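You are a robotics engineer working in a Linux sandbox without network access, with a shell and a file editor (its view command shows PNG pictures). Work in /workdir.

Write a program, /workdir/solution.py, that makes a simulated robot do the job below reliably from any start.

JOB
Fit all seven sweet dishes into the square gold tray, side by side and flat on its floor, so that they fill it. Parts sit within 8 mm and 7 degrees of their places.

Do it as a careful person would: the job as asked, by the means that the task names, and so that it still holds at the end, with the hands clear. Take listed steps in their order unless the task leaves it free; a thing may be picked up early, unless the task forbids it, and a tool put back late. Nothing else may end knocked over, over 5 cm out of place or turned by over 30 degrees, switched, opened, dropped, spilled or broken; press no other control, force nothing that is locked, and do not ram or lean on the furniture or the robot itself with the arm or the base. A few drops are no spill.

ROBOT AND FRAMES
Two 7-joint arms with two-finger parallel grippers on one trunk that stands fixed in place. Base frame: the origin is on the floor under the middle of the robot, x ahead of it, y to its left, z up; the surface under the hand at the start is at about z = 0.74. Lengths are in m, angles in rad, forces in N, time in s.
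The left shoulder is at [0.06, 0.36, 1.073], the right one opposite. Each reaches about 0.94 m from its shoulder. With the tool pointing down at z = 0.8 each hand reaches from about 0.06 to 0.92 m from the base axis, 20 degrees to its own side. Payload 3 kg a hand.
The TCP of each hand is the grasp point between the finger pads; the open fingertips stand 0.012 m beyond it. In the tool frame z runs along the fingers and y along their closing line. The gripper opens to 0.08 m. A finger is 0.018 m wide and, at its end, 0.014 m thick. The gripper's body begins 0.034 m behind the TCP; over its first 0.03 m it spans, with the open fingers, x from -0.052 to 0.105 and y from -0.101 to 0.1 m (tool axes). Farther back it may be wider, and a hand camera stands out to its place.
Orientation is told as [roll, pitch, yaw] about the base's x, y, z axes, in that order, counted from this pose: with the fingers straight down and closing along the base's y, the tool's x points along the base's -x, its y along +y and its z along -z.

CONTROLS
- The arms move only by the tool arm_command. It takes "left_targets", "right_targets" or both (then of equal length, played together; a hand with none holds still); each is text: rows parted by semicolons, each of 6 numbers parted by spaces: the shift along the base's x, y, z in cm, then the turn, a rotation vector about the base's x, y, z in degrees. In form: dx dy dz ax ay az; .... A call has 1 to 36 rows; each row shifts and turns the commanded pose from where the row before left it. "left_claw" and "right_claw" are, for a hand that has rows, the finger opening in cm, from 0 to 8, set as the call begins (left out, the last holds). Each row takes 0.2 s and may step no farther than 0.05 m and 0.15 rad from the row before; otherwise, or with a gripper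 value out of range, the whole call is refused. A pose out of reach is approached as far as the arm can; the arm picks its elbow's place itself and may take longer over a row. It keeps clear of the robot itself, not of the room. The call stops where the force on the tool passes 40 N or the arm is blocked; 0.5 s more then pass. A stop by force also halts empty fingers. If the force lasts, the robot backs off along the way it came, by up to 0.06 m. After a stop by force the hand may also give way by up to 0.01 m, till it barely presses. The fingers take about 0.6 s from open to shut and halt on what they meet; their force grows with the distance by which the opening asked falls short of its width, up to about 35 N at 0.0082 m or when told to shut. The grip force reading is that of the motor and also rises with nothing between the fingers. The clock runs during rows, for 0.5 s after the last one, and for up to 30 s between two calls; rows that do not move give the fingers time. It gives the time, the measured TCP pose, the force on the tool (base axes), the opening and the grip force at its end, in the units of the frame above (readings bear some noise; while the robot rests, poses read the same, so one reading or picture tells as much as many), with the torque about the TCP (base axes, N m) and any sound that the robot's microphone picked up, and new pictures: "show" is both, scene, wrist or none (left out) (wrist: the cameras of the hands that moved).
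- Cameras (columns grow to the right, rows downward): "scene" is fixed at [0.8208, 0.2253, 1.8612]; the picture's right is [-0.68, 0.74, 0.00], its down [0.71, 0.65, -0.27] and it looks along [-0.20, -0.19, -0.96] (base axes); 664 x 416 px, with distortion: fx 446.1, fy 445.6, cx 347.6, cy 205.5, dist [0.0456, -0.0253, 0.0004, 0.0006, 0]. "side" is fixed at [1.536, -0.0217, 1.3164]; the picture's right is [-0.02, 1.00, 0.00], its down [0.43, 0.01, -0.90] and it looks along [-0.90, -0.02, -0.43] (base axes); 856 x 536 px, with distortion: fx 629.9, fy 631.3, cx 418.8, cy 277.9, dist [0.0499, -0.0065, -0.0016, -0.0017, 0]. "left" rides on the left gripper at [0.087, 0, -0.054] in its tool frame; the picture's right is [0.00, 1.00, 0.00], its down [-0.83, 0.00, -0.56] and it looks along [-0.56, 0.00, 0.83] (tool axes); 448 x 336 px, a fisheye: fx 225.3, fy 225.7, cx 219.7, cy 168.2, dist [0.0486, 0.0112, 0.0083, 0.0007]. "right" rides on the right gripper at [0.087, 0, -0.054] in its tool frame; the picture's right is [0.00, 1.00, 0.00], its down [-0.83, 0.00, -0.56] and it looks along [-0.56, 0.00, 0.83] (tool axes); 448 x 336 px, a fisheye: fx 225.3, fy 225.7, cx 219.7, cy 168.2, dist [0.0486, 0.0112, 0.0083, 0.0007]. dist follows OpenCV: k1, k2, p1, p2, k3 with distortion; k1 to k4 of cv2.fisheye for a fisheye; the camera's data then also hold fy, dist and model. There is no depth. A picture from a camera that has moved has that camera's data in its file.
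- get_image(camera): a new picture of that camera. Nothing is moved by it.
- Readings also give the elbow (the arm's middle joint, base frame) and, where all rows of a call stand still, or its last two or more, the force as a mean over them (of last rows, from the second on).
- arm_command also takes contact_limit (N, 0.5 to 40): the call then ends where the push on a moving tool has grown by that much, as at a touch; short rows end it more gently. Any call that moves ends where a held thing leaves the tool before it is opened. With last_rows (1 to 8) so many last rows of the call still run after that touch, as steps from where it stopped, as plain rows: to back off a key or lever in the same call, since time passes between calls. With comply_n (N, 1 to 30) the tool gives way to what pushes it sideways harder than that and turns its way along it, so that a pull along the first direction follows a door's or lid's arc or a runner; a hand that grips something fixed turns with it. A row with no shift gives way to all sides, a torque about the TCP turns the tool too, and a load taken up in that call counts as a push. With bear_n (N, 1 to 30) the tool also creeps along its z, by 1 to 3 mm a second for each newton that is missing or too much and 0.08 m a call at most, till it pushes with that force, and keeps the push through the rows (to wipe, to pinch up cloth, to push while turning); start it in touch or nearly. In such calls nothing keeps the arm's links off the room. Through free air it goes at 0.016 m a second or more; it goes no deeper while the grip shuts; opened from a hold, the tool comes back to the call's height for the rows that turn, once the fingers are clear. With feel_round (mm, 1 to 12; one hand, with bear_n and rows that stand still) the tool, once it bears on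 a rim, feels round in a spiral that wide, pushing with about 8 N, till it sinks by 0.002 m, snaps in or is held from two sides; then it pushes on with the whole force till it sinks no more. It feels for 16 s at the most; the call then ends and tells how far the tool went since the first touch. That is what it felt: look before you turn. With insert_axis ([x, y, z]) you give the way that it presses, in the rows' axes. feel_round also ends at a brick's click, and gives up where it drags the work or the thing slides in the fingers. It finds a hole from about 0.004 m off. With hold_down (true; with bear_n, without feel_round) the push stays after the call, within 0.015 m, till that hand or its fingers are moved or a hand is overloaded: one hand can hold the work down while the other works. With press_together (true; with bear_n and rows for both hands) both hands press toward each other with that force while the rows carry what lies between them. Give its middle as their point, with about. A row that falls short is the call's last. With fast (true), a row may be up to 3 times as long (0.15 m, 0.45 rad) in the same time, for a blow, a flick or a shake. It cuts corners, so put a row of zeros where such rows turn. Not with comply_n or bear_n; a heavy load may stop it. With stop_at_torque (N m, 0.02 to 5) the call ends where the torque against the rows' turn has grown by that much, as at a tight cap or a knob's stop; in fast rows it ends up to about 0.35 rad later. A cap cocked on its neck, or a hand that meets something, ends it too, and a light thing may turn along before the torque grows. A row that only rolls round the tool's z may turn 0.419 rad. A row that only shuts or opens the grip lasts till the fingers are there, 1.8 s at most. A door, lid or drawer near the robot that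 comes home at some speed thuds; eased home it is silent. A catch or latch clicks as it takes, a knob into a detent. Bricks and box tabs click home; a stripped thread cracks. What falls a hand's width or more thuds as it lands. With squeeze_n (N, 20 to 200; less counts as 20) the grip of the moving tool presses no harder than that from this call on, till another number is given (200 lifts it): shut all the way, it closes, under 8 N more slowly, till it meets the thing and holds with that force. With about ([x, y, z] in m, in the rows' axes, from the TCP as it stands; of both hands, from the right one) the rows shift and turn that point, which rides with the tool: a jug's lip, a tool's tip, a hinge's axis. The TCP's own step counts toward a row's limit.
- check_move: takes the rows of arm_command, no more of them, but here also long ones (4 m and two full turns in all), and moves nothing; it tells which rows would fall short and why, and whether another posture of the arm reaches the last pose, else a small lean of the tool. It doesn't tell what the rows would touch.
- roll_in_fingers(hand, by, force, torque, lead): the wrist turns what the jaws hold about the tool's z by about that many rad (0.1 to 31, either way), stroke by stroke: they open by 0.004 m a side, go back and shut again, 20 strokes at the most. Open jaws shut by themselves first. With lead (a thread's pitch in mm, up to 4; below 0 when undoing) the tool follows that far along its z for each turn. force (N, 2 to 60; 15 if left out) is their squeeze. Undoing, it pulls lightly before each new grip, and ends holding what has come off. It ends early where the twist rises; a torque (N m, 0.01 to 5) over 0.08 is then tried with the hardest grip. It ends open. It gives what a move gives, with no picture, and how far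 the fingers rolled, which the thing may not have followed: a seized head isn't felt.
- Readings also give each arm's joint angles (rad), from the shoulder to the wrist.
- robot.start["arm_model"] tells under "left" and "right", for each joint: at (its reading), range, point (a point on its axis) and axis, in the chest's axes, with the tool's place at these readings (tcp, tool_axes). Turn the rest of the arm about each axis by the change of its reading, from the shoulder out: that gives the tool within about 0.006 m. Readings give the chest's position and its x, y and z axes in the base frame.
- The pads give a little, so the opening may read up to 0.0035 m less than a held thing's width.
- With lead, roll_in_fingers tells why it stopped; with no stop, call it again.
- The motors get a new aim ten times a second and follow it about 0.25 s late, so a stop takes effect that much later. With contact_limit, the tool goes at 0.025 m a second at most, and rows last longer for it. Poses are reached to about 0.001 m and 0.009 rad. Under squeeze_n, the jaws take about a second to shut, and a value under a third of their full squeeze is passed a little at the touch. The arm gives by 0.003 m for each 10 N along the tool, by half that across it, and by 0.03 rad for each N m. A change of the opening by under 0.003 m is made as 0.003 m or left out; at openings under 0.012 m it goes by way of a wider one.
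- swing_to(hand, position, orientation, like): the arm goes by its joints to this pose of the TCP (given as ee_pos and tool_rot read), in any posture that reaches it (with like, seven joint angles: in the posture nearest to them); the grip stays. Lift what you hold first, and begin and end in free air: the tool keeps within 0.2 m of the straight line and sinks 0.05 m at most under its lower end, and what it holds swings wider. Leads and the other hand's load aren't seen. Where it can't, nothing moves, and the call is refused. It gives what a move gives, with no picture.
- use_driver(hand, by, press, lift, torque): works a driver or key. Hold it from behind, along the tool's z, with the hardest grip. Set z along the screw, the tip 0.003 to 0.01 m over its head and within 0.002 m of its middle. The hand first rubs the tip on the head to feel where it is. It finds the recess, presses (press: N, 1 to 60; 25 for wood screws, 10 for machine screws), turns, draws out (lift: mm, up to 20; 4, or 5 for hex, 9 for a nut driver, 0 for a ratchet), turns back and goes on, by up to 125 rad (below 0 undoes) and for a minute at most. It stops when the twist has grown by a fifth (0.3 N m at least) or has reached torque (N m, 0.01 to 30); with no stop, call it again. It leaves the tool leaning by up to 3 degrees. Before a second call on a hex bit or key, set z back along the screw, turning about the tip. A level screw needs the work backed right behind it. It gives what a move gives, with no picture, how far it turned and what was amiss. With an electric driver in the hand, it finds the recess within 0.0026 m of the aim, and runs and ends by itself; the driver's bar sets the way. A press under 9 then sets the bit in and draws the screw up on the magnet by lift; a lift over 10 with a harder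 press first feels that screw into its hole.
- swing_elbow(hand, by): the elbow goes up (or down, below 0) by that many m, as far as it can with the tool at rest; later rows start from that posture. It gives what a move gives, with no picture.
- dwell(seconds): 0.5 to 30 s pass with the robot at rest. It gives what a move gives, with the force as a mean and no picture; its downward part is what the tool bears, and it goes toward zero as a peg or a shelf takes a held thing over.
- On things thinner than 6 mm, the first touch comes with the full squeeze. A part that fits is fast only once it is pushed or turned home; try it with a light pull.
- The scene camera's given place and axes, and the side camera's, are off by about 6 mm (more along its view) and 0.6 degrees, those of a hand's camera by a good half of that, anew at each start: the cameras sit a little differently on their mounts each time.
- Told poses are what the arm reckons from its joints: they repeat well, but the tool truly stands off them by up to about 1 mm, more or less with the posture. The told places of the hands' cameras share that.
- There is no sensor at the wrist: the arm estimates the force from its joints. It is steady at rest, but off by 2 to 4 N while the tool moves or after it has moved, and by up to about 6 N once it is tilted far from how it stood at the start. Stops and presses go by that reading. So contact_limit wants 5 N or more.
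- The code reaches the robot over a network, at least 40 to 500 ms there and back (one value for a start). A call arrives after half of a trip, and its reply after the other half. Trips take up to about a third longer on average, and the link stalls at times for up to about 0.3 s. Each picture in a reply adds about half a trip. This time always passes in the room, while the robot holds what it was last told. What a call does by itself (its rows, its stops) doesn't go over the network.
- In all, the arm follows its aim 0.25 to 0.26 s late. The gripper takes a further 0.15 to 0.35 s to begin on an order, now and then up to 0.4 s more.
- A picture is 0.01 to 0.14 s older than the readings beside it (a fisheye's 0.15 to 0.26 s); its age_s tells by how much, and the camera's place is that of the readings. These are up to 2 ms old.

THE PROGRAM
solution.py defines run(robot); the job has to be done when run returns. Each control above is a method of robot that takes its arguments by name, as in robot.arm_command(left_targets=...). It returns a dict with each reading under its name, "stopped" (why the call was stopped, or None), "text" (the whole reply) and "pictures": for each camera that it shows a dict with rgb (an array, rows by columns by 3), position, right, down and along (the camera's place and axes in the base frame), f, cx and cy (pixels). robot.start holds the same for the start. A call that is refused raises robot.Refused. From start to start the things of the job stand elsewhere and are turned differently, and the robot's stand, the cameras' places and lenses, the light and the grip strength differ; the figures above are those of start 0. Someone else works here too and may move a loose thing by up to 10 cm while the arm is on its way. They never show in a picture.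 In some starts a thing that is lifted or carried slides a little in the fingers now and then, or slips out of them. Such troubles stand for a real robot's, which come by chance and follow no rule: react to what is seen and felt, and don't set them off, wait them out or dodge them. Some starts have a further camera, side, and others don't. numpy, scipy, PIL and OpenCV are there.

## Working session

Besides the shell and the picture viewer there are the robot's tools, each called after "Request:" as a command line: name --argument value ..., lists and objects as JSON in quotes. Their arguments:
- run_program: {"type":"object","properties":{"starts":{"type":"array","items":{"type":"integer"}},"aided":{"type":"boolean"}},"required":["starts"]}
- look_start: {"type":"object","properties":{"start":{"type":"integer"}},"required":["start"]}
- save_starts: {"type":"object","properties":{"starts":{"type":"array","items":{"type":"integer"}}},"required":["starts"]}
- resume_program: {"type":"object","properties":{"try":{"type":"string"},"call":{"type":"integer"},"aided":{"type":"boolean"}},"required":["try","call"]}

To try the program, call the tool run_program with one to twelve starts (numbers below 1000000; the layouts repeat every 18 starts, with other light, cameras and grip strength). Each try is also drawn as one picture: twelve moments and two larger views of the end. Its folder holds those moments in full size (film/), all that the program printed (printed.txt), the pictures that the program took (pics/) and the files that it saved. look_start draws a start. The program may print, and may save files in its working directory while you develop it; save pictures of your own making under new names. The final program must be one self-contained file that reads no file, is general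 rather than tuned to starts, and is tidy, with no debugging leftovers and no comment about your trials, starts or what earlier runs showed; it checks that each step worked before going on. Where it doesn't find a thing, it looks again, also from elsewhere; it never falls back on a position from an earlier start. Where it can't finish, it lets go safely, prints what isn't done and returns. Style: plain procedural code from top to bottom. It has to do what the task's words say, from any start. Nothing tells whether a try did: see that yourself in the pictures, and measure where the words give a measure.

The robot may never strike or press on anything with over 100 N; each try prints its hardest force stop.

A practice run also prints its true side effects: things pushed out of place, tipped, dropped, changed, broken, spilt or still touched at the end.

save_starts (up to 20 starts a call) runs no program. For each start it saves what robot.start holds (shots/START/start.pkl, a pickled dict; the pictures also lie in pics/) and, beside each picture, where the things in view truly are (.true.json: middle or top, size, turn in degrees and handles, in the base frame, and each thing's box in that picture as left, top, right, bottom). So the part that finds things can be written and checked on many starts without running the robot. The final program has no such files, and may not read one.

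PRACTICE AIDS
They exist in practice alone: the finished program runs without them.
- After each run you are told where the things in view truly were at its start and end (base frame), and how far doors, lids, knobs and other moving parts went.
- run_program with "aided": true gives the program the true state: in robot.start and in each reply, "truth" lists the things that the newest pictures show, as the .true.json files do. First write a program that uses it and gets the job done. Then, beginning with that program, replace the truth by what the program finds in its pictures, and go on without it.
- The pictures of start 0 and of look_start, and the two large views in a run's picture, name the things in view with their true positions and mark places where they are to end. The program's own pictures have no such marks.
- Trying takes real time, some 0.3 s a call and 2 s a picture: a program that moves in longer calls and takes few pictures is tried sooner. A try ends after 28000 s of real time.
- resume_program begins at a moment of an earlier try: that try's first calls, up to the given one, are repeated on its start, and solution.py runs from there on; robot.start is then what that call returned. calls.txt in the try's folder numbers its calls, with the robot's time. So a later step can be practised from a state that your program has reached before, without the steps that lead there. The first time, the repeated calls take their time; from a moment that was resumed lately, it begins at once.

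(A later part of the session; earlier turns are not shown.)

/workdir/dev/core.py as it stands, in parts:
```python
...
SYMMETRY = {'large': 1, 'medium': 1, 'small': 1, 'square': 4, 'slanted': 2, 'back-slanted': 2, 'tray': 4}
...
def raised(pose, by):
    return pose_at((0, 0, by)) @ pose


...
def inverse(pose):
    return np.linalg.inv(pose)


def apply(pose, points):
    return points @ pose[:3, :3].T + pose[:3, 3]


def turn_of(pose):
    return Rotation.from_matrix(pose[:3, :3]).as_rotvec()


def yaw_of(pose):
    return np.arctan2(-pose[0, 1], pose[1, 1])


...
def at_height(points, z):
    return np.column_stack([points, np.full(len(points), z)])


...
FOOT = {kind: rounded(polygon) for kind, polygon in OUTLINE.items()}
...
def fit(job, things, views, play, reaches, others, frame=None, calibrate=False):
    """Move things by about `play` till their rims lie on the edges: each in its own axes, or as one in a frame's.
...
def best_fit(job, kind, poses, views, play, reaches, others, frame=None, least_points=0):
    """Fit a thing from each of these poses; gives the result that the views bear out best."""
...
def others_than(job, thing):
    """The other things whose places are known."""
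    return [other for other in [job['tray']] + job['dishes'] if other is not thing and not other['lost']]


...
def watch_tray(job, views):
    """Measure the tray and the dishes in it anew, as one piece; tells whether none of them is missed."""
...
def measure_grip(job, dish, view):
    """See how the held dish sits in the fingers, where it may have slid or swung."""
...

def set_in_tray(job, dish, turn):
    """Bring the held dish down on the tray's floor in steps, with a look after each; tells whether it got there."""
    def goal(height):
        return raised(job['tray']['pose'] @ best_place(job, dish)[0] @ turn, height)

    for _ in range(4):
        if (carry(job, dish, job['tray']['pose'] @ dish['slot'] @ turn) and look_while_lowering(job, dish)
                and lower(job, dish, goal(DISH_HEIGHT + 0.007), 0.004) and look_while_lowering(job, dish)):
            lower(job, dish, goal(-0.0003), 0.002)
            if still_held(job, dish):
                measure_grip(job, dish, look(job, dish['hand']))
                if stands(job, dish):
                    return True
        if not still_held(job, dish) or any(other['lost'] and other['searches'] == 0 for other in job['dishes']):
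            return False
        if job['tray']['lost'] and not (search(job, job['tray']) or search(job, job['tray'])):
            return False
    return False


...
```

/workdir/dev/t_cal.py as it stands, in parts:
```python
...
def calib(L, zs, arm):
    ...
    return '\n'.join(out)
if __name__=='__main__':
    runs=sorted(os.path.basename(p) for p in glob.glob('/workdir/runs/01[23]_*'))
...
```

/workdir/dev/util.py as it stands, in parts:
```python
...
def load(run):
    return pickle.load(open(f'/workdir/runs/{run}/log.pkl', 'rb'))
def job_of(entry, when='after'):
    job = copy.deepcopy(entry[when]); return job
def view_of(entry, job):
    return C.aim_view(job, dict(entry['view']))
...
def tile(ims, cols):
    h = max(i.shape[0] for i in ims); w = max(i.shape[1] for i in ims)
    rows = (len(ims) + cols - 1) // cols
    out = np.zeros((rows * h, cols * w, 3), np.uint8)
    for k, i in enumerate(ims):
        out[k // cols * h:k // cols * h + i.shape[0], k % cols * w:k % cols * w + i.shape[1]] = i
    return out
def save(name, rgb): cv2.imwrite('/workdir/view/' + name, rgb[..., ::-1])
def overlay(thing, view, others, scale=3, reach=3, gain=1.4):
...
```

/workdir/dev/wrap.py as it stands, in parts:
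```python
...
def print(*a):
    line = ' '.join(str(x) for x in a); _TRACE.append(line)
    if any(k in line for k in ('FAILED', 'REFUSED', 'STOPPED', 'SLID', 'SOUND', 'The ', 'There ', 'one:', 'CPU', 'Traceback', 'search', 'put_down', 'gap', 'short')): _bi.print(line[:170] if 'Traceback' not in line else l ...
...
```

```bash
cd /workdir; cat > dev/t_cal2.py <<'E'
from t_cal import *
import pickle
def one(run):
    L=load(run)
    jobs=[calib(L,zs,arm) for zs,arm in ((0.002,(1e-6,1e-6)),(0.0007,(0.0005,0.001)))]
    return run,[(j['mount'],j['tray']['pose']) for j in jobs]
if __name__=='__main__':
    runs=sorted(os.path.basename(p) for p in glob.glob('/workdir/runs/01[23]_*'))
    with Pool(os.cpu_count()) as p: pickle.dump(dict(p.map(one,runs)),open('/workdir/dev/cal.pkl','wb'))
E
cat > dev/t_place.py <<'E'
from util import *
import sys, glob, os
from multiprocessing import Pool
cv2.setNumThreads(1)
CAL=pickle.load(open('/workdir/dev/cal.pkl','rb'))
def recal(e,when,mount,table):
    j=job_of(e,when); dz=table-j['table']; j['table']=table; j['mount']=dict(mount)
    for t in [j['tray']]+j['dishes']:
        if t is not j['held']: t['pose']=C.raised(t['pose'],dz)
    return j
def reference(L,mount,table):
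    j=recal(L[-1],'after',mount,table); views=[view_of(e,j) for e in L[-3:]]
    things=[j['tray']]+j['dishes']; C.MOUNT_PLAY=np.repeat((1.0,1.0),3)
    C.fit(j,things,views,np.array([.002,.002,1e-6,1e-6,1e-6,.02]),C.NARROW*2,things,calibrate=True)
    return [C.inverse(j['tray']['pose'])@d['pose'] for d in j['dishes']]
def one(run):
    L=load(run); out={}
    ref=reference(L,CAL[run][1][0],CAL[run][1][1][2,3])
    for name,(c,play) in VARIANTS.items():
        mount,tp=CAL[run][c]; errs=[]; dzs=[]
        for k,e in enumerate(L):
            if e['who']=='pick':
                j=recal(e,'before',mount,tp[2,3]); v=view_of(e,j)
                d=min(j['dishes'],key=lambda d:np.linalg.norm(d['pose'][:2,3]-v['tool'][:2,3]))
                b=C.best_fit(j,d['kind'],[d['pose']],[v],np.array([.01,.01,.01,1e-6,1e-6,.1]),C.WIDE,C.others_than(j,d))
                if b['support']>0.85: dzs.append((b['pose'][2,3]-tp[2,3])*1000)
            if e['who']!='set_in_tray' or L[k+1]['who']!='let_go': continue
            for kk in (k-2,k-1):
                j=recal(L[kk],'before',mount,tp[2,3]) if kk==k-2 else j
                d=j['held']; v=view_of(L[kk],j)
                if d is None: break
                d['pose']=v['tool']@d['grip']
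                C.measure_grip(j,d,v)
                C.RESTING=np.array(play); C.watch_tray(j,[v])
            if d is None: continue
            i=[n for n,x in enumerate(j['dishes']) if x is d][0]
            pred=C.inverse(j['tray']['pose'])@e['view']['tool']@d['grip']
            foot=C.at_height(C.FOOT[d['kind']],0)
            errs.append((np.linalg.norm((C.apply(pred,foot)-C.apply(ref[i],foot))[:,:2],axis=1).max()*1000,(pred[2,3]-C.TRAY_FLOOR)*1000,k))
        out[name]=(errs,dzs)
    return run,out
F=1e-6
VARIANTS={'old':(0,[.0006,.0006,F,F,F,.008]),'new':(1,[.0006,.0006,F,F,F,.008]),'newz':(1,[.0006,.0006,.0003,F,F,.008]),'newz2':(1,[.001,.001,.001,F,F,.008]),'stiff':(1,[.0001,.0001,F,F,F,.001])}
if __name__=='__main__':
    with Pool(2) as p: res=p.map(one,sorted(CAL))
    for run,out in res: print(run,' | '.join('%s %s'%(n,np.round([e[0] for e in o[0]],1)) for n,o in out.items() if n in('old','new','newz2')))
    for n in VARIANTS:
        e=np.array([x for _,o in res for x in o[n][0]]); z=np.array([x for _,o in res for x in o[n][1]])
        print(n,len(e),'xy pct',np.round(np.percentile(e[:,0],[50,75,90,97,100]),2),'z',np.round(np.percentile(e[:,1],[3,25,50,75,97]),2),'pick dz',len(z),np.round(np.percentile(z,[3,25,50,75,97]),2))
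E
cd dev; export OMP_NUM_THREADS=1 OPENBLAS_NUM_THREADS=1; python t_cal2.py; timeout 500 python t_place.py | grep -v "^The"
```

```text
012_start17 old [1.1 1.2 1.7 0.3 1.4 1.1 0.5] | new [1.  1.1 1.8 0.3 1.5 1.3 0.8] | newz2 [0.7 1.1 1.7 0.3 1.6 1.3 0.7]
012_start6 old [3.8 0.8 1.9 0.4 0.6 0.7 0.3] | new [4.9 0.9 1.9 0.8 0.6 1.  0.5] | newz2 [5.7 0.8 2.  1.1 0.7 1.1 0.6]
013_start1 old [2.4 0.4 2.4 1.9 1.  0.9 1.2] | new [2.6 0.3 2.5 2.4 1.  0.9 0.9] | newz2 [3.1 0.2 2.4 2.5 1.  0.7 1.1]
013_start10 old [2.4 0.4 1.2 0.7 1.6 0.9 1.2] | new [2.3 0.3 1.3 1.  1.4 0.7 1.4] | newz2 [1.7 1.6 1.4 1.  1.3 0.9 1.4]
013_start11 old [2.  0.4 0.7 0.4 1.1 1.1 1.6] | new [2.  0.2 0.6 0.3 1.  0.9 1.7] | newz2 [2.  0.3 0.6 0.3 1.1 0.7 1.8]
013_start13 old [3.1 1.6 1.8 1.8 2.3 3.2 1.7] | new [2.6 1.9 1.6 2.  2.3 3.2 1.8] | newz2 [2.4 2.  1.8 1.9 2.2 3.2 1.8]
013_start14 old [0.5 1.  1.  0.6 0.9 1.  1.6] | new [0.8 1.  1.  0.8 1.1 1.  1.8] | newz2 [0.5 1.  0.9 0.8 1.  1.  1.7]
013_start15 old [1.  1.1 0.3 1.3 1.2 3.9 0.7] | new [0.8 1.5 0.5 1.1 1.2 4.8 0.7] | newz2 [1.1 1.3 0.2 0.8 1.2 4.8 0.5]
013_start16 old [2.1 1.3 2.1 0.4 0.7 1.9 1.3] | new [1.7 1.6 1.8 0.5 0.7 3.5 0.8] | newz2 [2.9 1.8 1.7 0.5 0.6 2.1 1. ]
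013_start4 old [1.5 1.9 1.7 1.  1.4 0.9 1. ] | new [1.1 1.9 1.7 1.3 1.3 1.  0.8] | newz2 [0.6 1.7 1.7 1.3 1.3 1.1 1.2]
013_start5 old [0.7 0.7 1.3 1.3 1.  1.3 1.9] | new [0.2 1.  1.5 1.2 1.  1.4 1.9] | newz2 [0.4 0.7 1.2 1.3 1.1 1.3 2. ]
013_start7 old [1.4 1.8 1.4 1.8 1.9 1.1 0.9] | new [1.3 1.9 1.5 2.1 1.9 0.6 0.9] | newz2 [1.  2.1 1.4 2.  1.9 0.3 0.8]
013_start8 old [1.2 0.8 1.7 1.5 0.7 0.9 1.4] | new [0.9 1.5 1.3 1.6 0.7 1.1 1.2] | newz2 [0.6 0.2 0.7 1.5 0.8 1.8 1.3]
013_start9 old [1.1 1.2 1.2 1.  0.9 1.3 0.3] | new [1.3 1.2 1.3 1.2 0.9 1.2 0.1] | newz2 [1.2 1.  1.5 1.1 0.8 1.2 0.3]
old 98 xy pct [1.17 1.65 2.01 3.07 3.93] z [-0.57 -0.16  0.11  0.53  1.37] pick dz 97 [-0.78 -0.38 -0.1   0.09  0.97]
new 98 xy pct [1.21 1.69 2.14 3.24 4.93] z [-0.79 -0.22  0.16  0.51  1.22] pick dz 97 [-0.68 -0.34 -0.06  0.17  0.82]
newz 98 xy pct [1.18 1.77 2.08 3.24 5.54] z [-0.92 -0.37 -0.02  0.35  0.85] pick dz 97 [-0.68 -0.34 -0.06  0.17  0.82]
newz2 98 xy pct [1.16 1.73 2.09 3.07 5.66] z [-1.21 -0.45 -0.    0.4   0.92] pick dz 97 [-0.68 -0.34 -0.06  0.17  0.82]
stiff 98 xy pct [1.16 1.64 2.16 3.52 5.29] z [-0.79 -0.22  0.16  0.49  1.22] pick dz 97 [-0.68 -0.34 -0.06  0.17  0.82]
```

```bash
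cd /workdir; cat > dev/t_place2.py <<'E'
from t_place import *
def dec(a,b):
    e=C.inverse(b)@a; return np.round(np.r_[(a-b)[:2,3]*1000,np.degrees(C.yaw_of(e))],1)
for run in sys.argv[1:]:
    L=load(run); mount,tp=CAL[run][1]
    ref=reference(L,mount,tp[2,3]); print(run)
    for k,e in enumerate(L):
        if e['who']!='set_in_tray' or L[k+1]['who']!='let_go': continue
        j=job_of(L[k-1],'after'); j0=job_of(e,'before'); d=j0['held']; i=[n for n,x in enumerate(j0['dishes']) if x is d][0]
        p0=C.inverse(j0['tray']['pose'])@e['view']['tool']@d['grip']
        j1=job_of(L[k+1],'before'); p1=C.inverse(j1['tray']['pose'])@j1['dishes'][i]['pose']
        j2=job_of(L[k+2],'before'); p2=C.inverse(j2['tray']['pose'])@j2['dishes'][i]['pose']
        print(' ',k,e['view']['camera'][0],d['kind'][:8].ljust(8),'plan-slot',dec(p0,d['slot']),'down',dec(p1,p0),'released',dec(p2,p0),'final',dec(ref[i],p0),'final-slot',dec(ref[i],d['slot']))
E
cd dev; python t_place2.py 012_start6 013_start15 013_start13 013_start1 013_start16 013_start7
```

```text
012_start6
  21 l large    plan-slot [ 0.5  0.7 -0. ] down [1.9 0.1 0.1] released [ 2.3 -0.1  0.1] final [-3.4  0.2 -0.2] final-slot [-2.9  0.9 -0.2]
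  28 l large    plan-slot [-1.6  0.6 -0. ] down [ 0.  -0.5  0.2] released [ 0.7  0.3 -0.1] final [ 0.6  0.4 -0.1] final-slot [-1.   1.  -0.1]
  33 r medium   plan-slot [ 0.1  0.3 -0.1] down [-0.  -0.1  0. ] released [-0.4 -0.9  0.3] final [-1.1 -1.5 -0. ] final-slot [-1.  -1.2 -0.1]
  38 r slanted  plan-slot [ 0.1 -0.9 -0.3] down [-0.1  0.2  0. ] released [ 0.1 -0.1  0.1] final [ 0.  -0.2 -0.3] final-slot [ 0.2 -1.  -0.5]
  46 l square   plan-slot [-0.6 -1.  -0. ] down [ 0.5 -0.3 -0.1] released [ 0.1  0.5 -0.3] final [-0.5  0.1  0. ] final-slot [-1.1 -0.9 -0. ]
  51 l small    plan-slot [-0.1 -0.5 -0.1] down [-0.2 -0.1  0. ] released [-0.2 -0.6 -0.2] final [-0.4 -0.5  0.1] final-slot [-0.5 -1.   0.1]
  56 l small    plan-slot [ 0.7  0.2 -0.2] down [0.2 0.5 0. ] released [-0.5 -0.  -0.2] final [-0.3 -0.1 -0. ] final-slot [ 0.3  0.  -0.3]
013_start15
  18 l large    plan-slot [ 0.2 -0.7  0. ] down [ 0.4 -0.2 -0.1] released [-1.4 -0.3  0. ] final [-0.9  0.  -0. ] final-slot [-0.7 -0.7  0. ]
  23 r large    plan-slot [-0.4 -0.6 -0. ] down [-0.1 -0.1  0. ] released [-0.1  0.4 -0. ] final [ 0.2  0.6 -0.2] final-slot [-0.2 -0.  -0.3]
  28 r medium   plan-slot [ 0.   0.5 -0. ] down [-0.1 -0.2  0. ] released [ 0.5 -0.5 -0.2] final [ 0.  -0.   0.2] final-slot [0.  0.5 0.1]
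  33 r slanted  plan-slot [0.6 0.3 0.3] down [0.2 0.  0. ] released [-0.4 -0.3  0.3] final [ 0.3  0.9 -0.3] final-slot [ 0.9  1.2 -0. ]
  38 l square   plan-slot [-0.4  0.1  0.4] down [ 0.2  0.2 -0.2] released [ 0.1  0.8 -0.5] final [-0.7  0.8 -0.1] final-slot [-1.1  0.9  0.2]
  43 l small    plan-slot [ 0.6 -0.8  0.2] down [-0.1 -0.2  0. ] released [-0.6  3.7 -0.1] final [-0.2  3.9 -0.2] final-slot [0.4 3.1 0. ]
  48 l small    plan-slot [ 0.3  0.1 -0.3] down [0.1 0.5 0. ] released [-0.7 -0.6 -0.2] final [-0.2 -0.6  0.2] final-slot [ 0.1 -0.5 -0.1]
013_start13
  18 l large    plan-slot [-0.7 -0.1  0. ] down [-0.1  0.1 -0. ] released [ 0.5 -0.4 -0. ] final [ 2.4  0.9 -0.4] final-slot [ 1.6  0.8 -0.4]
  26 r large    plan-slot [-0.2  0.8  0.1] down [ 0.2 -0.2  0.1] released [-0.  -0.3  0.1] final [ 0.7  1.  -0.3] final-slot [ 0.5  1.8 -0.2]
  31 r medium   plan-slot [ 0.7  0.3 -0.1] down [-0.5 -0.2  0.1] released [-1.  -0.   0.1] final [-0.5 -0.8 -1. ] final-slot [ 0.2 -0.5 -1.1]
  36 r slanted  plan-slot [  -0.2   -0.3 -179.7] down [-0.3  0.6  0. ] released [-0.  -0.1 -0.7] final [ 0.5 -0.4 -0.9] final-slot [  0.3  -0.6 179.4]
  41 l square   plan-slot [ -0.2   0.  -90.2] down [ 0.   0.1 -0.1] released [0.1 0.8 0.1] final [ 1.6  1.  -0.5] final-slot [  1.5   1.  -90.6]
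  46 l small    plan-slot [ 0.6  0.3 -0. ] down [ 0.   0.3 -0. ] released [0.1 0.9 0.2] final [ 2.7  1.7 -0.2] final-slot [ 3.2  1.9 -0.2]
  51 l small    plan-slot [-0.3  0.1  0. ] down [ 0.  -0.7  0. ] released [-0.   0.3  0.1] final [ 1.1  1.1 -0.3] final-slot [ 0.8  1.2 -0.3]
013_start1
  21 l large    plan-slot [-0.4  0.1  0.1] down [ 0.3 -0.1  0.1] released [ 1.1  0.1 -0. ] final [ 2.1  0.1 -0.3] final-slot [ 1.7  0.2 -0.2]
  26 r large    plan-slot [-0.8  2.3 -0. ] down [-0.1 -0.   0. ] released [ 0.2 -0.1  0. ] final [ 0.1 -0.3  0.1] final-slot [-0.7  2.   0. ]
  34 r medium   plan-slot [-0.2  0.2 -0.1] down [0.5 0.2 0. ] released [ 1.  -0.4  0.1] final [ 1.9 -1.5  0. ] final-slot [ 1.7 -1.3 -0.1]
  39 r slanted  plan-slot [ -0.7   0.6 179.4] down [ 0.2 -0.4 -0. ] released [ 0.3 -1.1 -0.1] final [ 0.9 -1.2 -0.3] final-slot [  0.2  -0.6 179.1]
  47 l square   plan-slot [ -1.4  -1.9 -90.3] down [ 0.5 -0.2  0. ] released [ 0.6  0.5 -0. ] final [ 1.  0. -0.] final-slot [ -0.4  -1.9 -90.3]
  52 l small    plan-slot [ 0.1 -2.2 -0.2] down [0.2 0.2 0.1] released [ 0.1  0.2 -0. ] final [0.4 0.3 0.5] final-slot [ 0.6 -2.   0.3]
  57 l small    plan-slot [-2.5 -0.4 -0.5] down [-0.2  0.   0. ] released [ 0.2 -0.8 -0.2] final [ 0.5 -0.9  0.2] final-slot [-2.  -1.3 -0.2]
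013_start16
  24 l large    plan-slot [-0.6 -0.1 -0.1] down [ 0.3 -0.2  0.1] released [ 0.6 -0.6 -0. ] final [ 1.6 -0.9 -0.2] final-slot [ 1.  -1.  -0.3]
  29 r large    plan-slot [-0.4  0.7  0.1] down [0.  0.1 0. ] released [ 0.1  0.2 -0.1] final [ 0.5  0.3 -0.4] final-slot [ 0.1  1.1 -0.3]
  34 r medium   plan-slot [ 0.3  0.4 -0.2] down [ 0.2 -0.2  0. ] released [ 0.7 -0.3  0.4] final [ 0.9 -1.5  0.2] final-slot [ 1.2 -1.1  0. ]
  39 r slanted  plan-slot [ -0.2  -0.2 179.8] down [0.2 0.7 0.1] released [ 0.4 -0.1  0.6] final [ 0.1 -0.3  0.1] final-slot [-1.0e-01 -4.0e-01  1.8e+02]
  53 l square   plan-slot [-1.0e-01 -1.1e+00  1.8e+02] down [-0.1 -0.2 -0.2] released [-0.1  0.3 -0.3] final [ 0.7  0.  -0. ] final-slot [  0.5  -1.1 179.9]
  58 l small    plan-slot [ 0.4 -1.  -0.2] down [1.  0.1 0.1] released [ 0.4 -0.6  0.3] final [ 0.2 -1.8  0. ] final-slot [ 0.6 -2.8 -0.2]
  63 l small    plan-slot [-0.3 -1.5  0.1] down [0.4 0.3 0. ] released [ 0.2 -0.5 -0.3] final [-0.5 -0.6 -0.6] final-slot [-0.9 -2.1 -0.5]
013_start7
  18 r large    plan-slot [0.9 0.2 0.2] down [ 0.  -0.   0.1] released [ 0.2 -0.3  0.3] final [-0.1 -1.   0.2] final-slot [ 0.8 -0.8  0.3]
  26 l large    plan-slot [0.3 0.2 0.4] down [0.2 0.2 0.1] released [ 0.6  0.6 -0.4] final [-0.1 -0.9 -0.6] final-slot [ 0.2 -0.7 -0.2]
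  31 r medium   plan-slot [ 1.  -0.2  0.1] down [ 0.  -0.2  0. ] released [0.3 0.1 0.3] final [-0.8 -0.8  0.2] final-slot [ 0.2 -1.   0.3]
  36 r slanted  plan-slot [  -0.3    0.3 -179.7] down [ 0.2 -0.1 -0. ] released [-0.2 -0.1  0.1] final [-0.3 -1.7 -0.1] final-slot [  -0.6   -1.4 -179.7]
  41 l square   plan-slot [  0.6   0.8 -89.8] down [ 0.2 -0.1  0.2] released [ 0.9  0.1 -0.2] final [ 0.9 -1.2 -0.5] final-slot [  1.4  -0.5 -90.2]
  46 l small    plan-slot [ 0.4 -0.5 -0.1] down [-0.  -0.5  0.1] released [-0.2  0.5 -0. ] final [ 0.1 -1.   0.1] final-slot [ 0.5 -1.4  0. ]
  51 l small    plan-slot [0.7 0.3 0.4] down [-0.1  0.2 -0.1] released [ 0.6  0.5 -0. ] final [ 0.2 -0.9 -0.1] final-slot [ 0.9 -0.5  0.3]
```

```bash
cd /workdir; grep -n "look 40" -B2 -A22 runs/013_start15/trace.txt | cut -c1-200; grep -n "look 19" -B8 -A22 runs/012_start6/trace.txt | cut -c1-200; cat > dev/t16.py <<'E'
from util import *
L=load('013_start15')
ims=[]
for k in (41,42,43,44):
    e=L[k]; job=job_of(e,'before'); v=view_of(e,job)
    ims.append(cv2.resize(v['rgb'],None,fx=1.8,fy=1.8,interpolation=cv2.INTER_CUBIC))
save('a.png',tile(ims,2))
E
cd dev; python t16.py
```

```text
94-bring 1.9s === square seated True lost False (0.5968 -0.0047 0.7468 yaw -131.5 tilt 0.0)
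95-choose_grasp 0.2s small goals 1 {'cost': 0.24, 'hand': 'left', 'quarter': 1.0, 'pitch': 0.0, 'roll': 0.0}
96:  look 40 pick left t 244.4
97-    confirm small True 0.99 n 104 d [ 0.6  0.1 -0. ] 0.2
98-  move left t 247.7 ok err [ 0.4 -0.4  0.4] 0.34 deg at [0.3243, 0.2973, 0.7851] F [2.3, 2.8, -2.6] w 0.0319 
99-  look 41 look_while_lowering left t 253.8
100-    grip small 0.98 n 64 starts 1 d [-0.7  0.1  0. ] [-0.2 -3.  -0. ] SLID
101-  move left t 258.3 ok err [-0.   0.2 -0.3] 0.32 deg at [0.6509, 0.0355, 0.825] F [-0.7, 2.5, -1.0] w 0.0156 
102-  look 42 look_while_lowering left t 258.3
103-    grip small 1.00 n 64 starts 1 d [-0.1  0.1  0.2] [-0.1 -1.4 -0.1] 
104-  move left t 264.2 ok err [ 0.3 -0.7  1.1] 0.19 deg at [0.6512, 0.0348, 0.7943] F [1.4, 1.4, 1.4] w 0.0156 
105-  look 43 set_in_tray left t 264.2
106-    grip small 0.98 n 55 starts 1 d [ 0.2 -0.  -0.2] [ 0.1 -0.4 -0. ] 
107-stands 0.0s True [0.9 1.4]
108-  look 44 let_go left t 266.9
109-    confirm small True 1.00 n 52 d [-0.8  3.8  0. ] -0.2
110-    confirm medium True 0.68 n 124 d [-0.   0.1 -0. ] 0.1
111-bring 1.2s === small seated True lost False (0.6505 0.0382 0.7468 yaw -176.1 tilt 0.0)
112-choose_grasp 0.1s small goals 1 {'cost': 0.36, 'hand': 'left', 'quarter': 0.0, 'pitch': 0.0, 'roll': 0.0}
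113-  look 45 pick left t 274.9
114-    confirm small True 0.97 n 103 d [ 0.2 -0.  -0. ] -0.1
115-  move left t 278.2 ok err [-0.   0.1 -0.2] 0.23 deg at [0.6168, 0.3914, 0.7847] F [0.7, -0.1, -1.4] w 0.0315 
116-  look 46 look_while_lowering left t 284.1
117-    grip small 1.00 n 59 starts 1 d [-0.2  0.2 -0.2] [-0.1  0.2  0.1] 
118-  move left t 288.9 ok err [ 0.2  0.2 -0. ] 0.16 deg at [0.5642, -0.0629, 0.8245] F [2.4, 0.6, -1.9] w 0.0156 grep: runs/012_start6/trace.txt: No such file or directory
```

View /workdir/view/a.png

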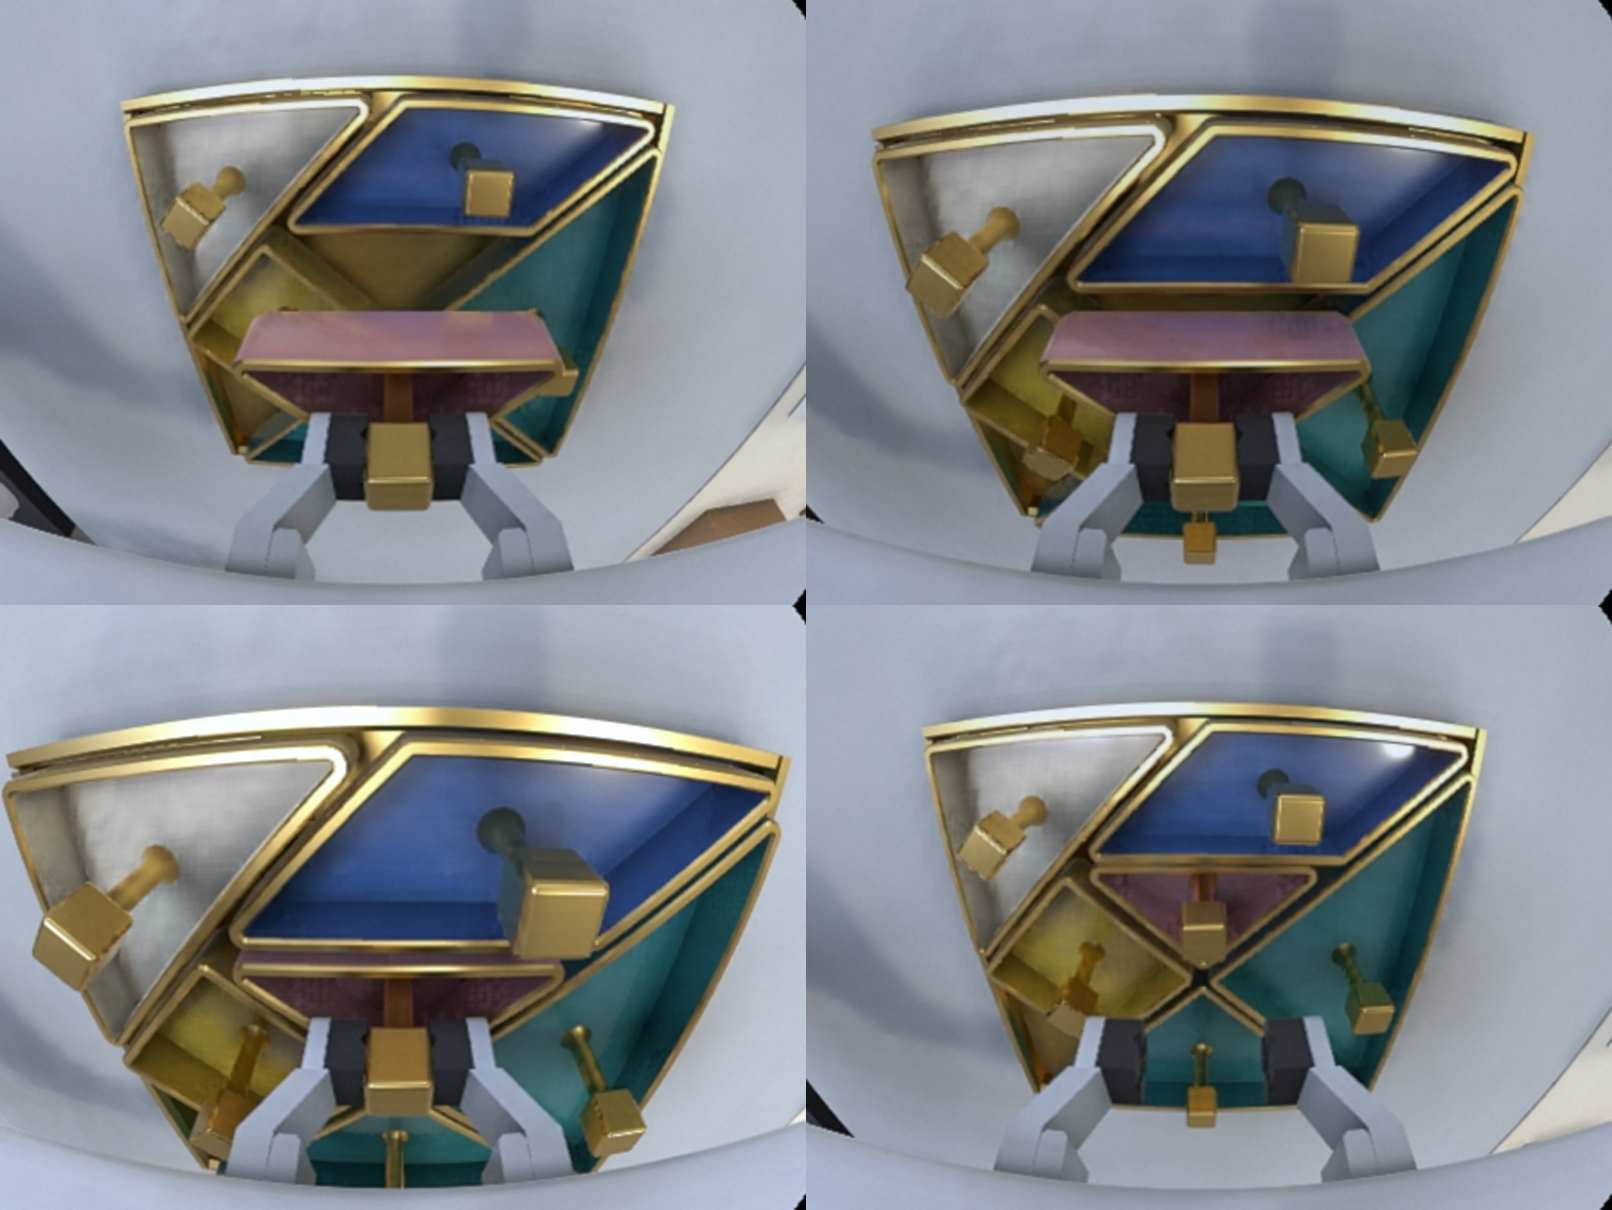

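```bash
cd /workdir; cat > dev/t_grip.py <<'E'
from t_place import *
rows={}
for run in sorted(CAL):
    L=load(run)
    for k,e in enumerate(L):
        if e['who']!='look_while_lowering' or L[k-1]['who']!='pick': continue
        j0=job_of(e,'before'); d=j0['held']
        if d is None: continue
        i=[n for n,x in enumerate(j0['dishes']) if x is d][0]; g0=d['grip']
        q=int(round(C.yaw_of(C.inverse(g0)@C.DOWN)/(np.pi/2)))%(4//C.SYMMETRY[d['kind']])
        out=[]
        for kk in range(k,k+3):
            if L[kk]['who'] not in('look_while_lowering','set_in_tray'): break
            g=job_of(L[kk],'after')['dishes'][i]['grip']; c=g@C.inverse(g0)
            out.append('[%4.1f %4.1f %4.1f°]'%(c[0,3]*1000,c[2,3]*1000,np.degrees(C.turn_of(c)[1])))
        rows.setdefault((d['kind'].replace('back-',''),q),[]).append('%s/%d '%(run[4:],k)+' '.join(out))
for key in sorted(rows):
    print(key)
    for r in rows[key]: print('   ',r)
E
cd dev; python t_grip.py
```

```text
('large', 0)
    start17/21 [ 0.3  0.8 -0.4°] [ 0.1  0.5 -0.5°] [ 0.1  0.6 -0.7°]
    start1/19 [ 0.6  0.2 -0.0°] [-0.1  0.6  0.1°] [ 0.3  0.7 -0.0°]
    start10/16 [ 0.1  0.8 -0.2°] [-0.1  1.1 -0.1°] [-0.1  1.0 -0.1°]
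    start11/16 [ 0.5  0.6 -0.1°] [ 0.3  0.8 -0.1°] [ 0.7  0.9 -0.2°]
    start13/16 [ 0.3  1.4  0.3°] [ 0.7  2.1  0.1°] [ 0.6  2.5  0.2°]
    start14/21 [ 0.3  0.9 -0.0°] [ 0.0  1.3  0.1°] [ 0.4  0.5 -0.5°]
    start16/19 [ 0.1 -0.9 -0.3°]
    start4/21 [-0.4 -0.7 -0.1°] [-0.3  0.2 -0.2°] [-0.5  0.3 -0.3°]
    start5/16 [ 0.4  1.1 -0.0°] [ 0.3  1.5  0.1°] [ 0.2  0.7 -0.3°]
    start8/21 [ 0.3  1.3  0.0°] [ 0.3  1.7  0.1°] [ 0.2  2.8  0.2°]
    start9/21 [ 0.1  0.2 -0.1°] [-0.1  0.6 -0.0°] [ 0.0  0.6 -0.1°]
('large', 1)
    start6/26 [ 0.3 -0.0 -0.2°] [-0.1 -0.2  0.2°] [-0.3  0.2 -0.2°]
    start1/24 [-0.4 -0.7  0.3°] [-0.5 -0.8  0.1°] [-0.4 -0.7  0.2°]
    start11/24 [-0.4  0.3 -0.1°] [-0.0 -0.3 -0.1°] [-0.2  0.1 -0.2°]
('large', 2)
    start17/16 [-1.1 -0.6 -0.0°] [-1.0  0.3  0.5°] [-1.3  0.0  0.6°]
    start10/21 [-0.8 -0.8 -0.1°] [-1.1 -0.3  0.1°] [-1.3 -0.2  0.1°]
    start13/24 [ 0.2  0.0 -0.1°] [-0.3 -0.2  0.4°] [-0.3 -0.0  0.7°]
    start14/16 [ 0.9 -0.0 -0.2°] [ 0.6  0.4 -0.2°] [ 0.3  0.1 -0.2°]
    start15/21 [ 0.7  0.9  0.1°] [ 0.5  0.8  0.4°] [ 0.3  0.9  0.5°]
    start16/27 [ 0.7  0.4 -0.3°] [ 0.7  0.6 -0.3°] [ 0.5  0.3 -0.2°]
    start4/16 [ 0.3  0.7 -0.1°] [-0.3  1.3  0.3°] [-0.8  0.7  0.4°]
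    start5/21 [ 0.0 -0.8 -0.2°] [-0.3 -1.2  0.2°] [-0.4 -1.2  0.0°]
    start7/16 [-0.4 -0.1 -0.4°] [-0.4  0.2 -0.3°] [-0.3  0.4 -0.4°]
    start7/24 [-0.3 -0.6 -0.2°] [-0.3  0.5  0.0°] [-0.3  0.7  0.2°]
    start8/16 [-0.3 -0.1 -0.2°] [-0.7  0.1  0.3°] [-0.6  0.4  0.2°]
    start9/16 [ 0.2  0.2 -0.3°] [ 0.3  0.2 -0.2°] [ 0.3  0.2 -0.1°]
('large', 3)
    start6/19 [ 4.8 -1.5 -15.2°] [ 5.3  0.7 -17.7°] [ 6.1  3.1 -22.0°]
    start15/16 [ 0.1  1.7 -2.0°] [-0.5  1.6 -1.0°] [-0.3  1.7 -1.7°]
('medium', 0)
    start15/26 [ 0.6 -0.6 -0.3°] [ 0.6 -0.4 -0.5°] [ 0.6 -0.7 -0.2°]
('medium', 1)
    start16/32 [ 0.5 -1.4  0.0°] [ 0.4 -0.8 -0.0°] [ 0.3 -0.7 -0.1°]
('medium', 2)
    start10/26 [-0.0 -1.0  0.7°] [-0.2 -1.2  0.5°] [ 0.1 -1.2  0.9°]
    start11/29 [-0.0 -0.6  0.2°] [ 0.1 -0.6 -0.1°] [-0.1 -0.6  0.2°]
    start13/29 [ 0.4 -1.1 -0.7°] [ 0.4 -1.0 -0.9°] [ 0.3 -1.5 -0.2°]
    start5/26 [-0.3 -0.4  0.9°] [-0.6 -0.6  0.6°] [-0.4 -0.1  0.6°]
    start8/26 [ 0.1 -0.9  0.4°] [ 0.2 -1.1  0.3°] [ 0.1 -1.2  0.8°]
    start9/26 [ 0.5 -0.5  0.2°] [ 0.5 -0.4  0.2°] [ 0.5 -0.9  0.1°]
('medium', 3)
    start17/26 [-0.7  0.6 -0.6°] [-0.4  0.6 -0.7°] [-0.6  0.6 -0.8°]
    start6/31 [ 0.1  0.7 -1.4°] [-0.3  0.8 -1.6°] [-0.0  0.7 -1.9°]
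    start1/32 [ 0.4  0.8  0.1°] [ 0.3  0.7 -0.1°] [ 0.3  0.2  0.0°]
    start14/29 [-0.2 -0.1  0.0°] [ 0.1 -0.3 -0.0°] [-0.0 -0.3  0.1°]
    start4/26 [ 0.1 -0.6  0.0°] [-0.1 -0.0  0.2°] [ 0.1  0.3  0.3°]
    start7/29 [-0.0 -0.4 -0.2°] [ 0.1 -0.7  0.1°] [ 0.3 -0.6  0.1°]
('slanted', 0)
    start17/31 [-0.2  0.1  0.3°] [ 0.2  0.1  0.1°] [ 0.2  0.0  0.3°]
    start6/36 [-0.3  0.1 -0.8°] [-0.2  0.1 -0.6°] [-0.1  0.4 -0.9°]
    start10/31 [ 1.0 -0.6 -1.9°] [ 0.6 -0.6 -0.4°] [ 0.3 -0.0 -1.0°]
    start11/34 [-0.1  0.1 -0.3°] [-0.1  0.1 -0.4°] [-0.2  0.1 -0.8°]
    start14/34 [ 0.2  0.1 -0.1°] [ 0.7  0.4 -0.1°] [ 0.3  0.5 -0.4°]
('slanted', 1)
    start1/37 [-0.0 -0.6 -0.2°] [-0.5 -1.0 -0.2°] [-0.2 -0.7 -0.1°]
    start13/34 [ 0.0  0.9 -0.1°] [ 0.0  0.7 -0.2°] [-0.3  0.9 -0.4°]
    start15/31 [ 0.2 -0.6 -0.5°] [ 0.6 -0.4 -0.6°] [ 0.5 -0.3 -0.5°]
    start16/37 [-0.1  0.3  0.5°] [ 0.1  0.5  0.3°] [-0.5  0.8  0.1°]
    start4/31 [ 0.6 -0.7 -1.0°] [ 0.2 -1.3 -1.8°] [ 1.2 -1.7 -1.9°]
    start5/31 [ 0.2  0.4  0.0°] [-0.2  0.5  0.0°] [-0.2  0.7  0.1°]
    start7/34 [ 0.3 -0.5  0.2°] [-0.2 -0.7 -0.1°] [-0.4 -0.3 -0.1°]
    start8/31 [-0.7  0.1 -0.3°] [-0.6  0.1 -0.1°] [-0.8 -0.0 -0.2°]
    start9/31 [ 0.3 -0.3 -0.1°] [-0.1 -0.2  0.2°] [-0.1  0.1 -0.0°]
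('small', 0)
    start17/46 [-1.0  1.4  0.1°] [-0.9  1.4  0.1°] [-0.2  0.9  0.0°]
    start6/49 [ 0.6  0.7 -0.7°] [-0.0  1.2  0.1°] [ 0.5  0.1 -0.4°]
    start6/54 [-0.5  0.9  0.9°] [-0.5  0.2  1.0°] [-0.1 -0.4  1.1°]
    start1/55 [ 0.3 -1.0 -0.1°] [ 0.4 -1.1 -0.7°] [ 0.2 -1.3 -0.3°]
    start11/49 [-1.2  0.5 -0.8°] [-1.0  1.0 -0.1°] [-0.6  0.3 -0.1°]
    start15/46 [-0.2 -0.2  0.2°] [ 0.1 -1.0  0.3°] [ 0.4 -1.1  0.4°]
    start8/46 [ 0.2 -0.3  0.3°] [-0.2 -0.1 -0.2°] [ 0.1  0.3 -0.1°]
    start9/52 [-0.6  1.5 -0.0°] [-0.2  0.6  0.1°] [ 0.1  0.6  0.1°]
('small', 1)
    start15/41 [-0.7  0.0 -3.0°] [-0.8  0.2 -4.4°] [-0.6 -0.0 -4.8°]
    start16/56 [ 2.4 -1.5 -0.7°] [ 1.4 -1.0 -0.9°] [ 1.2 -0.9  0.6°]
('small', 2)
    start17/41 [ 0.2 -0.0 -0.2°] [-0.1  0.0 -0.5°] [-0.0 -0.2 -0.9°]
    start13/44 [ 0.1 -1.5 -1.0°] [-0.4 -1.0 -1.1°] [-0.3 -0.8 -0.8°]
    start16/61 [-0.1 -0.3  0.6°] [ 0.2 -0.6  0.4°] [ 0.4 -0.6  0.6°]
    start4/46 [-0.3 -0.3 -0.5°] [-0.2 -0.2  0.0°] [-0.0 -0.4 -0.2°]
    start8/41 [-1.3  1.7 -0.2°] [-0.3  0.8  0.1°] [-0.6  1.1 -0.4°]
    start9/47 [ 0.4 -0.2 -0.2°] [-0.2 -0.1  0.4°] [-0.1 -0.1 -0.8°]
('small', 3)
    start1/50 [ 0.4 -0.1 -0.4°] [ 0.4 -0.6 -0.5°] [ 0.5 -0.4 -0.9°]
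    start10/41 [-0.5 -0.1  0.4°] [-0.9  0.4  0.4°] [-1.0  0.9 -0.1°]
    start10/46 [ 0.2  0.1 -0.6°] [ 0.3 -0.6 -0.5°] [ 0.5 -0.3 -1.2°]
    start11/44 [-0.3  0.1 -0.7°] [-0.4  0.2 -0.3°] [-0.5  0.2 -1.1°]
    start13/49 [-0.4  0.2  0.2°] [ 0.3  0.5  0.1°] [-0.3  0.3 -0.1°]
    start14/44 [ 0.1 -0.1 -0.4°] [-0.1 -0.1 -0.4°] [ 0.1  0.1 -0.7°]
    start14/49 [ 0.4  0.3 -0.5°] [ 0.4  0.3 -0.7°] [ 0.1  0.5 -1.1°]
    start4/41 [ 0.1  0.1 -0.2°] [-0.3  0.4 -0.3°] [-0.5  0.6 -0.8°]
    start5/41 [-0.8 -0.8  0.6°] [-0.5 -1.0  0.3°] [-0.5 -0.9  0.2°]
    start5/49 [-0.5  0.2 -0.6°] [-0.8  0.6 -0.6°] [-0.7  0.6 -1.0°]
    start7/44 [-0.3 -1.1 -0.5°] [-0.4 -0.8 -0.5°] [-0.7 -0.5 -0.9°]
    start7/49 [-0.0  0.1  0.1°] [-0.1 -0.3  0.1°] [-0.1 -0.2 -0.0°]
('square', 0)
    start17/36 [-0.4  1.0 -0.2°] [-0.1  1.0 -0.1°] [ 0.4  1.0 -0.6°]
    start6/44 [-0.4  1.3 -0.2°] [-0.1  0.8 -0.5°] [-0.4  1.0 -0.8°]
    start1/45 [-0.6  0.8 -0.2°] [-0.3  0.5 -0.1°] [-0.5  0.5 -0.5°]
    start10/36 [-0.6 -0.2  0.7°] [-0.2  1.0  0.3°] [-0.2  0.3  0.6°]
    start11/39 [-0.1  0.4 -0.2°] [-0.0  1.0 -0.4°] [ 0.1  1.1 -0.9°]
    start13/39 [-0.9  0.8 -0.0°] [-1.2  1.4  0.2°] [-0.3  0.7 -0.8°]
    start14/39 [-0.2  0.2 -0.1°] [-0.6  0.4 -0.4°] [-0.2  0.8 -0.4°]
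    start15/36 [-0.7  0.0 -0.4°] [-0.6  0.1 -0.1°] [-0.2  0.1 -0.7°]
    start16/51 [-2.9 -0.4 -0.3°] [-3.2  0.0 -0.2°] [-2.9 -0.2 -0.7°]
    start4/36 [-0.2  0.5 -0.5°] [-0.4  0.2 -0.1°] [-0.5  0.8 -0.4°]
    start5/36 [-0.1  0.4  0.1°] [-0.0  0.6 -0.6°] [-0.0  0.8 -0.5°]
    start7/39 [ 0.3  0.2  0.2°] [-0.1  0.5 -0.3°] [ 0.0  0.5 -0.4°]
    start8/36 [-0.0  0.5 -0.1°] [-0.3 -0.2 -0.5°] [-0.2  0.3 -0.1°]
    start9/36 [-0.5  0.7  0.6°] [-0.5  1.0  0.2°] [-0.3  1.0 -0.6°]
```

```bash
cd /workdir; cat > dev/t_grip2.py <<'E'
from t_place import *
ims=[]
for run,ks in (('013_start15',(41,42,43)),('013_start16',(56,57,58)),('013_start4',(31,32,33)),('012_start6',(19,20,21)),('013_start15',(16,17,18))):
    L=load(run); g0=job_of(L[ks[0]],'before')['held']['grip']
    for k in ks:
        j=job_of(L[k],'before'); d=j['held']; v=view_of(L[k],j); tool=v['tool']; out=[]
        for play in (C.IN_FINGERS,C.IN_FINGERS*(1,1,1,1,.1,1),C.IN_FINGERS*(.25,1,.25,1,.05,1)):
            b=C.best_fit(j,d['kind'],[tool@g0],[v],play,C.WIDE,C.others_than(j,d),tool)
            c=C.inverse(tool)@b['pose']@C.inverse(g0)
            out.append('%.2f [%4.1f %4.1f %4.1f°]'%(b['support'],c[0,3]*1000,c[2,3]*1000,np.degrees(C.turn_of(c)[1])))
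            if k in(42,57) and len(out)!=2: ims.append(overlay(b,v,[],scale=4,reach=4))
        print(run,k,' '.join(out))
save('a.png',tile(ims,2))
E
cd dev; python t_grip2.py
```

```text
013_start15 41 0.98 [-0.7  0.0 -3.0°] 0.98 [-0.7 -0.4 -0.1°] 0.98 [-0.5 -0.5 -0.0°]
013_start15 42 1.00 [-0.7 -0.1 -3.1°] 1.00 [-0.7 -0.5 -0.1°] 1.00 [-0.6 -0.6 -0.0°]
013_start15 43 0.98 [-0.6 -0.4 -2.8°] 0.96 [-0.6 -0.8 -0.1°] 0.94 [-0.6 -0.7 -0.0°]
013_start16 56 0.77 [ 1.3 -0.4 -0.9°] 0.82 [ 1.5 -0.6 -0.0°] 0.74 [ 0.7  0.2 -0.0°]
013_start16 57 0.76 [ 1.0 -0.8  0.0°] 0.76 [ 1.0 -0.8  0.0°] 0.76 [ 0.3 -0.1 -0.0°]
013_start16 58 0.71 [ 0.5 -0.2 -1.2°] 0.81 [ 0.8 -0.5 -0.0°] 0.76 [ 0.3  0.0 -0.0°]
013_start4 31 1.00 [ 0.6 -0.7 -1.0°] 1.00 [ 0.2 -0.2 -0.1°] 1.00 [ 0.0 -0.0 -0.0°]
013_start4 32 0.97 [-0.2 -0.9 -1.3°] 0.98 [-0.6 -0.3 -0.1°] 0.98 [-0.5 -0.4 -0.0°]
013_start4 33 0.97 [ 0.7 -1.1 -1.3°] 0.98 [ 0.3 -0.5 -0.1°] 1.00 [ 0.0 -0.1 -0.0°]
012_start6 19 0.62 [ 0.9  1.9 -6.2°] 0.75 [-0.7  1.8 -0.8°] 0.64 [-0.4  0.2 -0.2°]
012_start6 20 0.61 [ 0.3  1.5 -4.5°] 0.68 [-0.7  1.5 -0.7°] 0.93 [-0.4 -0.1 -0.2°]
012_start6 21 0.65 [ 0.3  0.2 -4.2°] 0.61 [-0.8  0.7 -0.7°] 0.87 [-0.7 -0.2 -0.2°]
013_start15 16 1.00 [ 0.1  1.7 -2.0°] 1.00 [-0.2  0.9 -0.5°] 1.00 [-0.1  0.3 -0.1°]
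013_start15 17 1.00 [-0.5  1.4 -0.7°] 1.00 [-0.7  1.8 -0.2°] 1.00 [-0.4  0.1 -0.1°]
013_start15 18 0.99 [-0.4  1.6 -1.2°] 1.00 [-0.7  1.9 -0.2°] 0.99 [-0.3  0.1 -0.1°]
```

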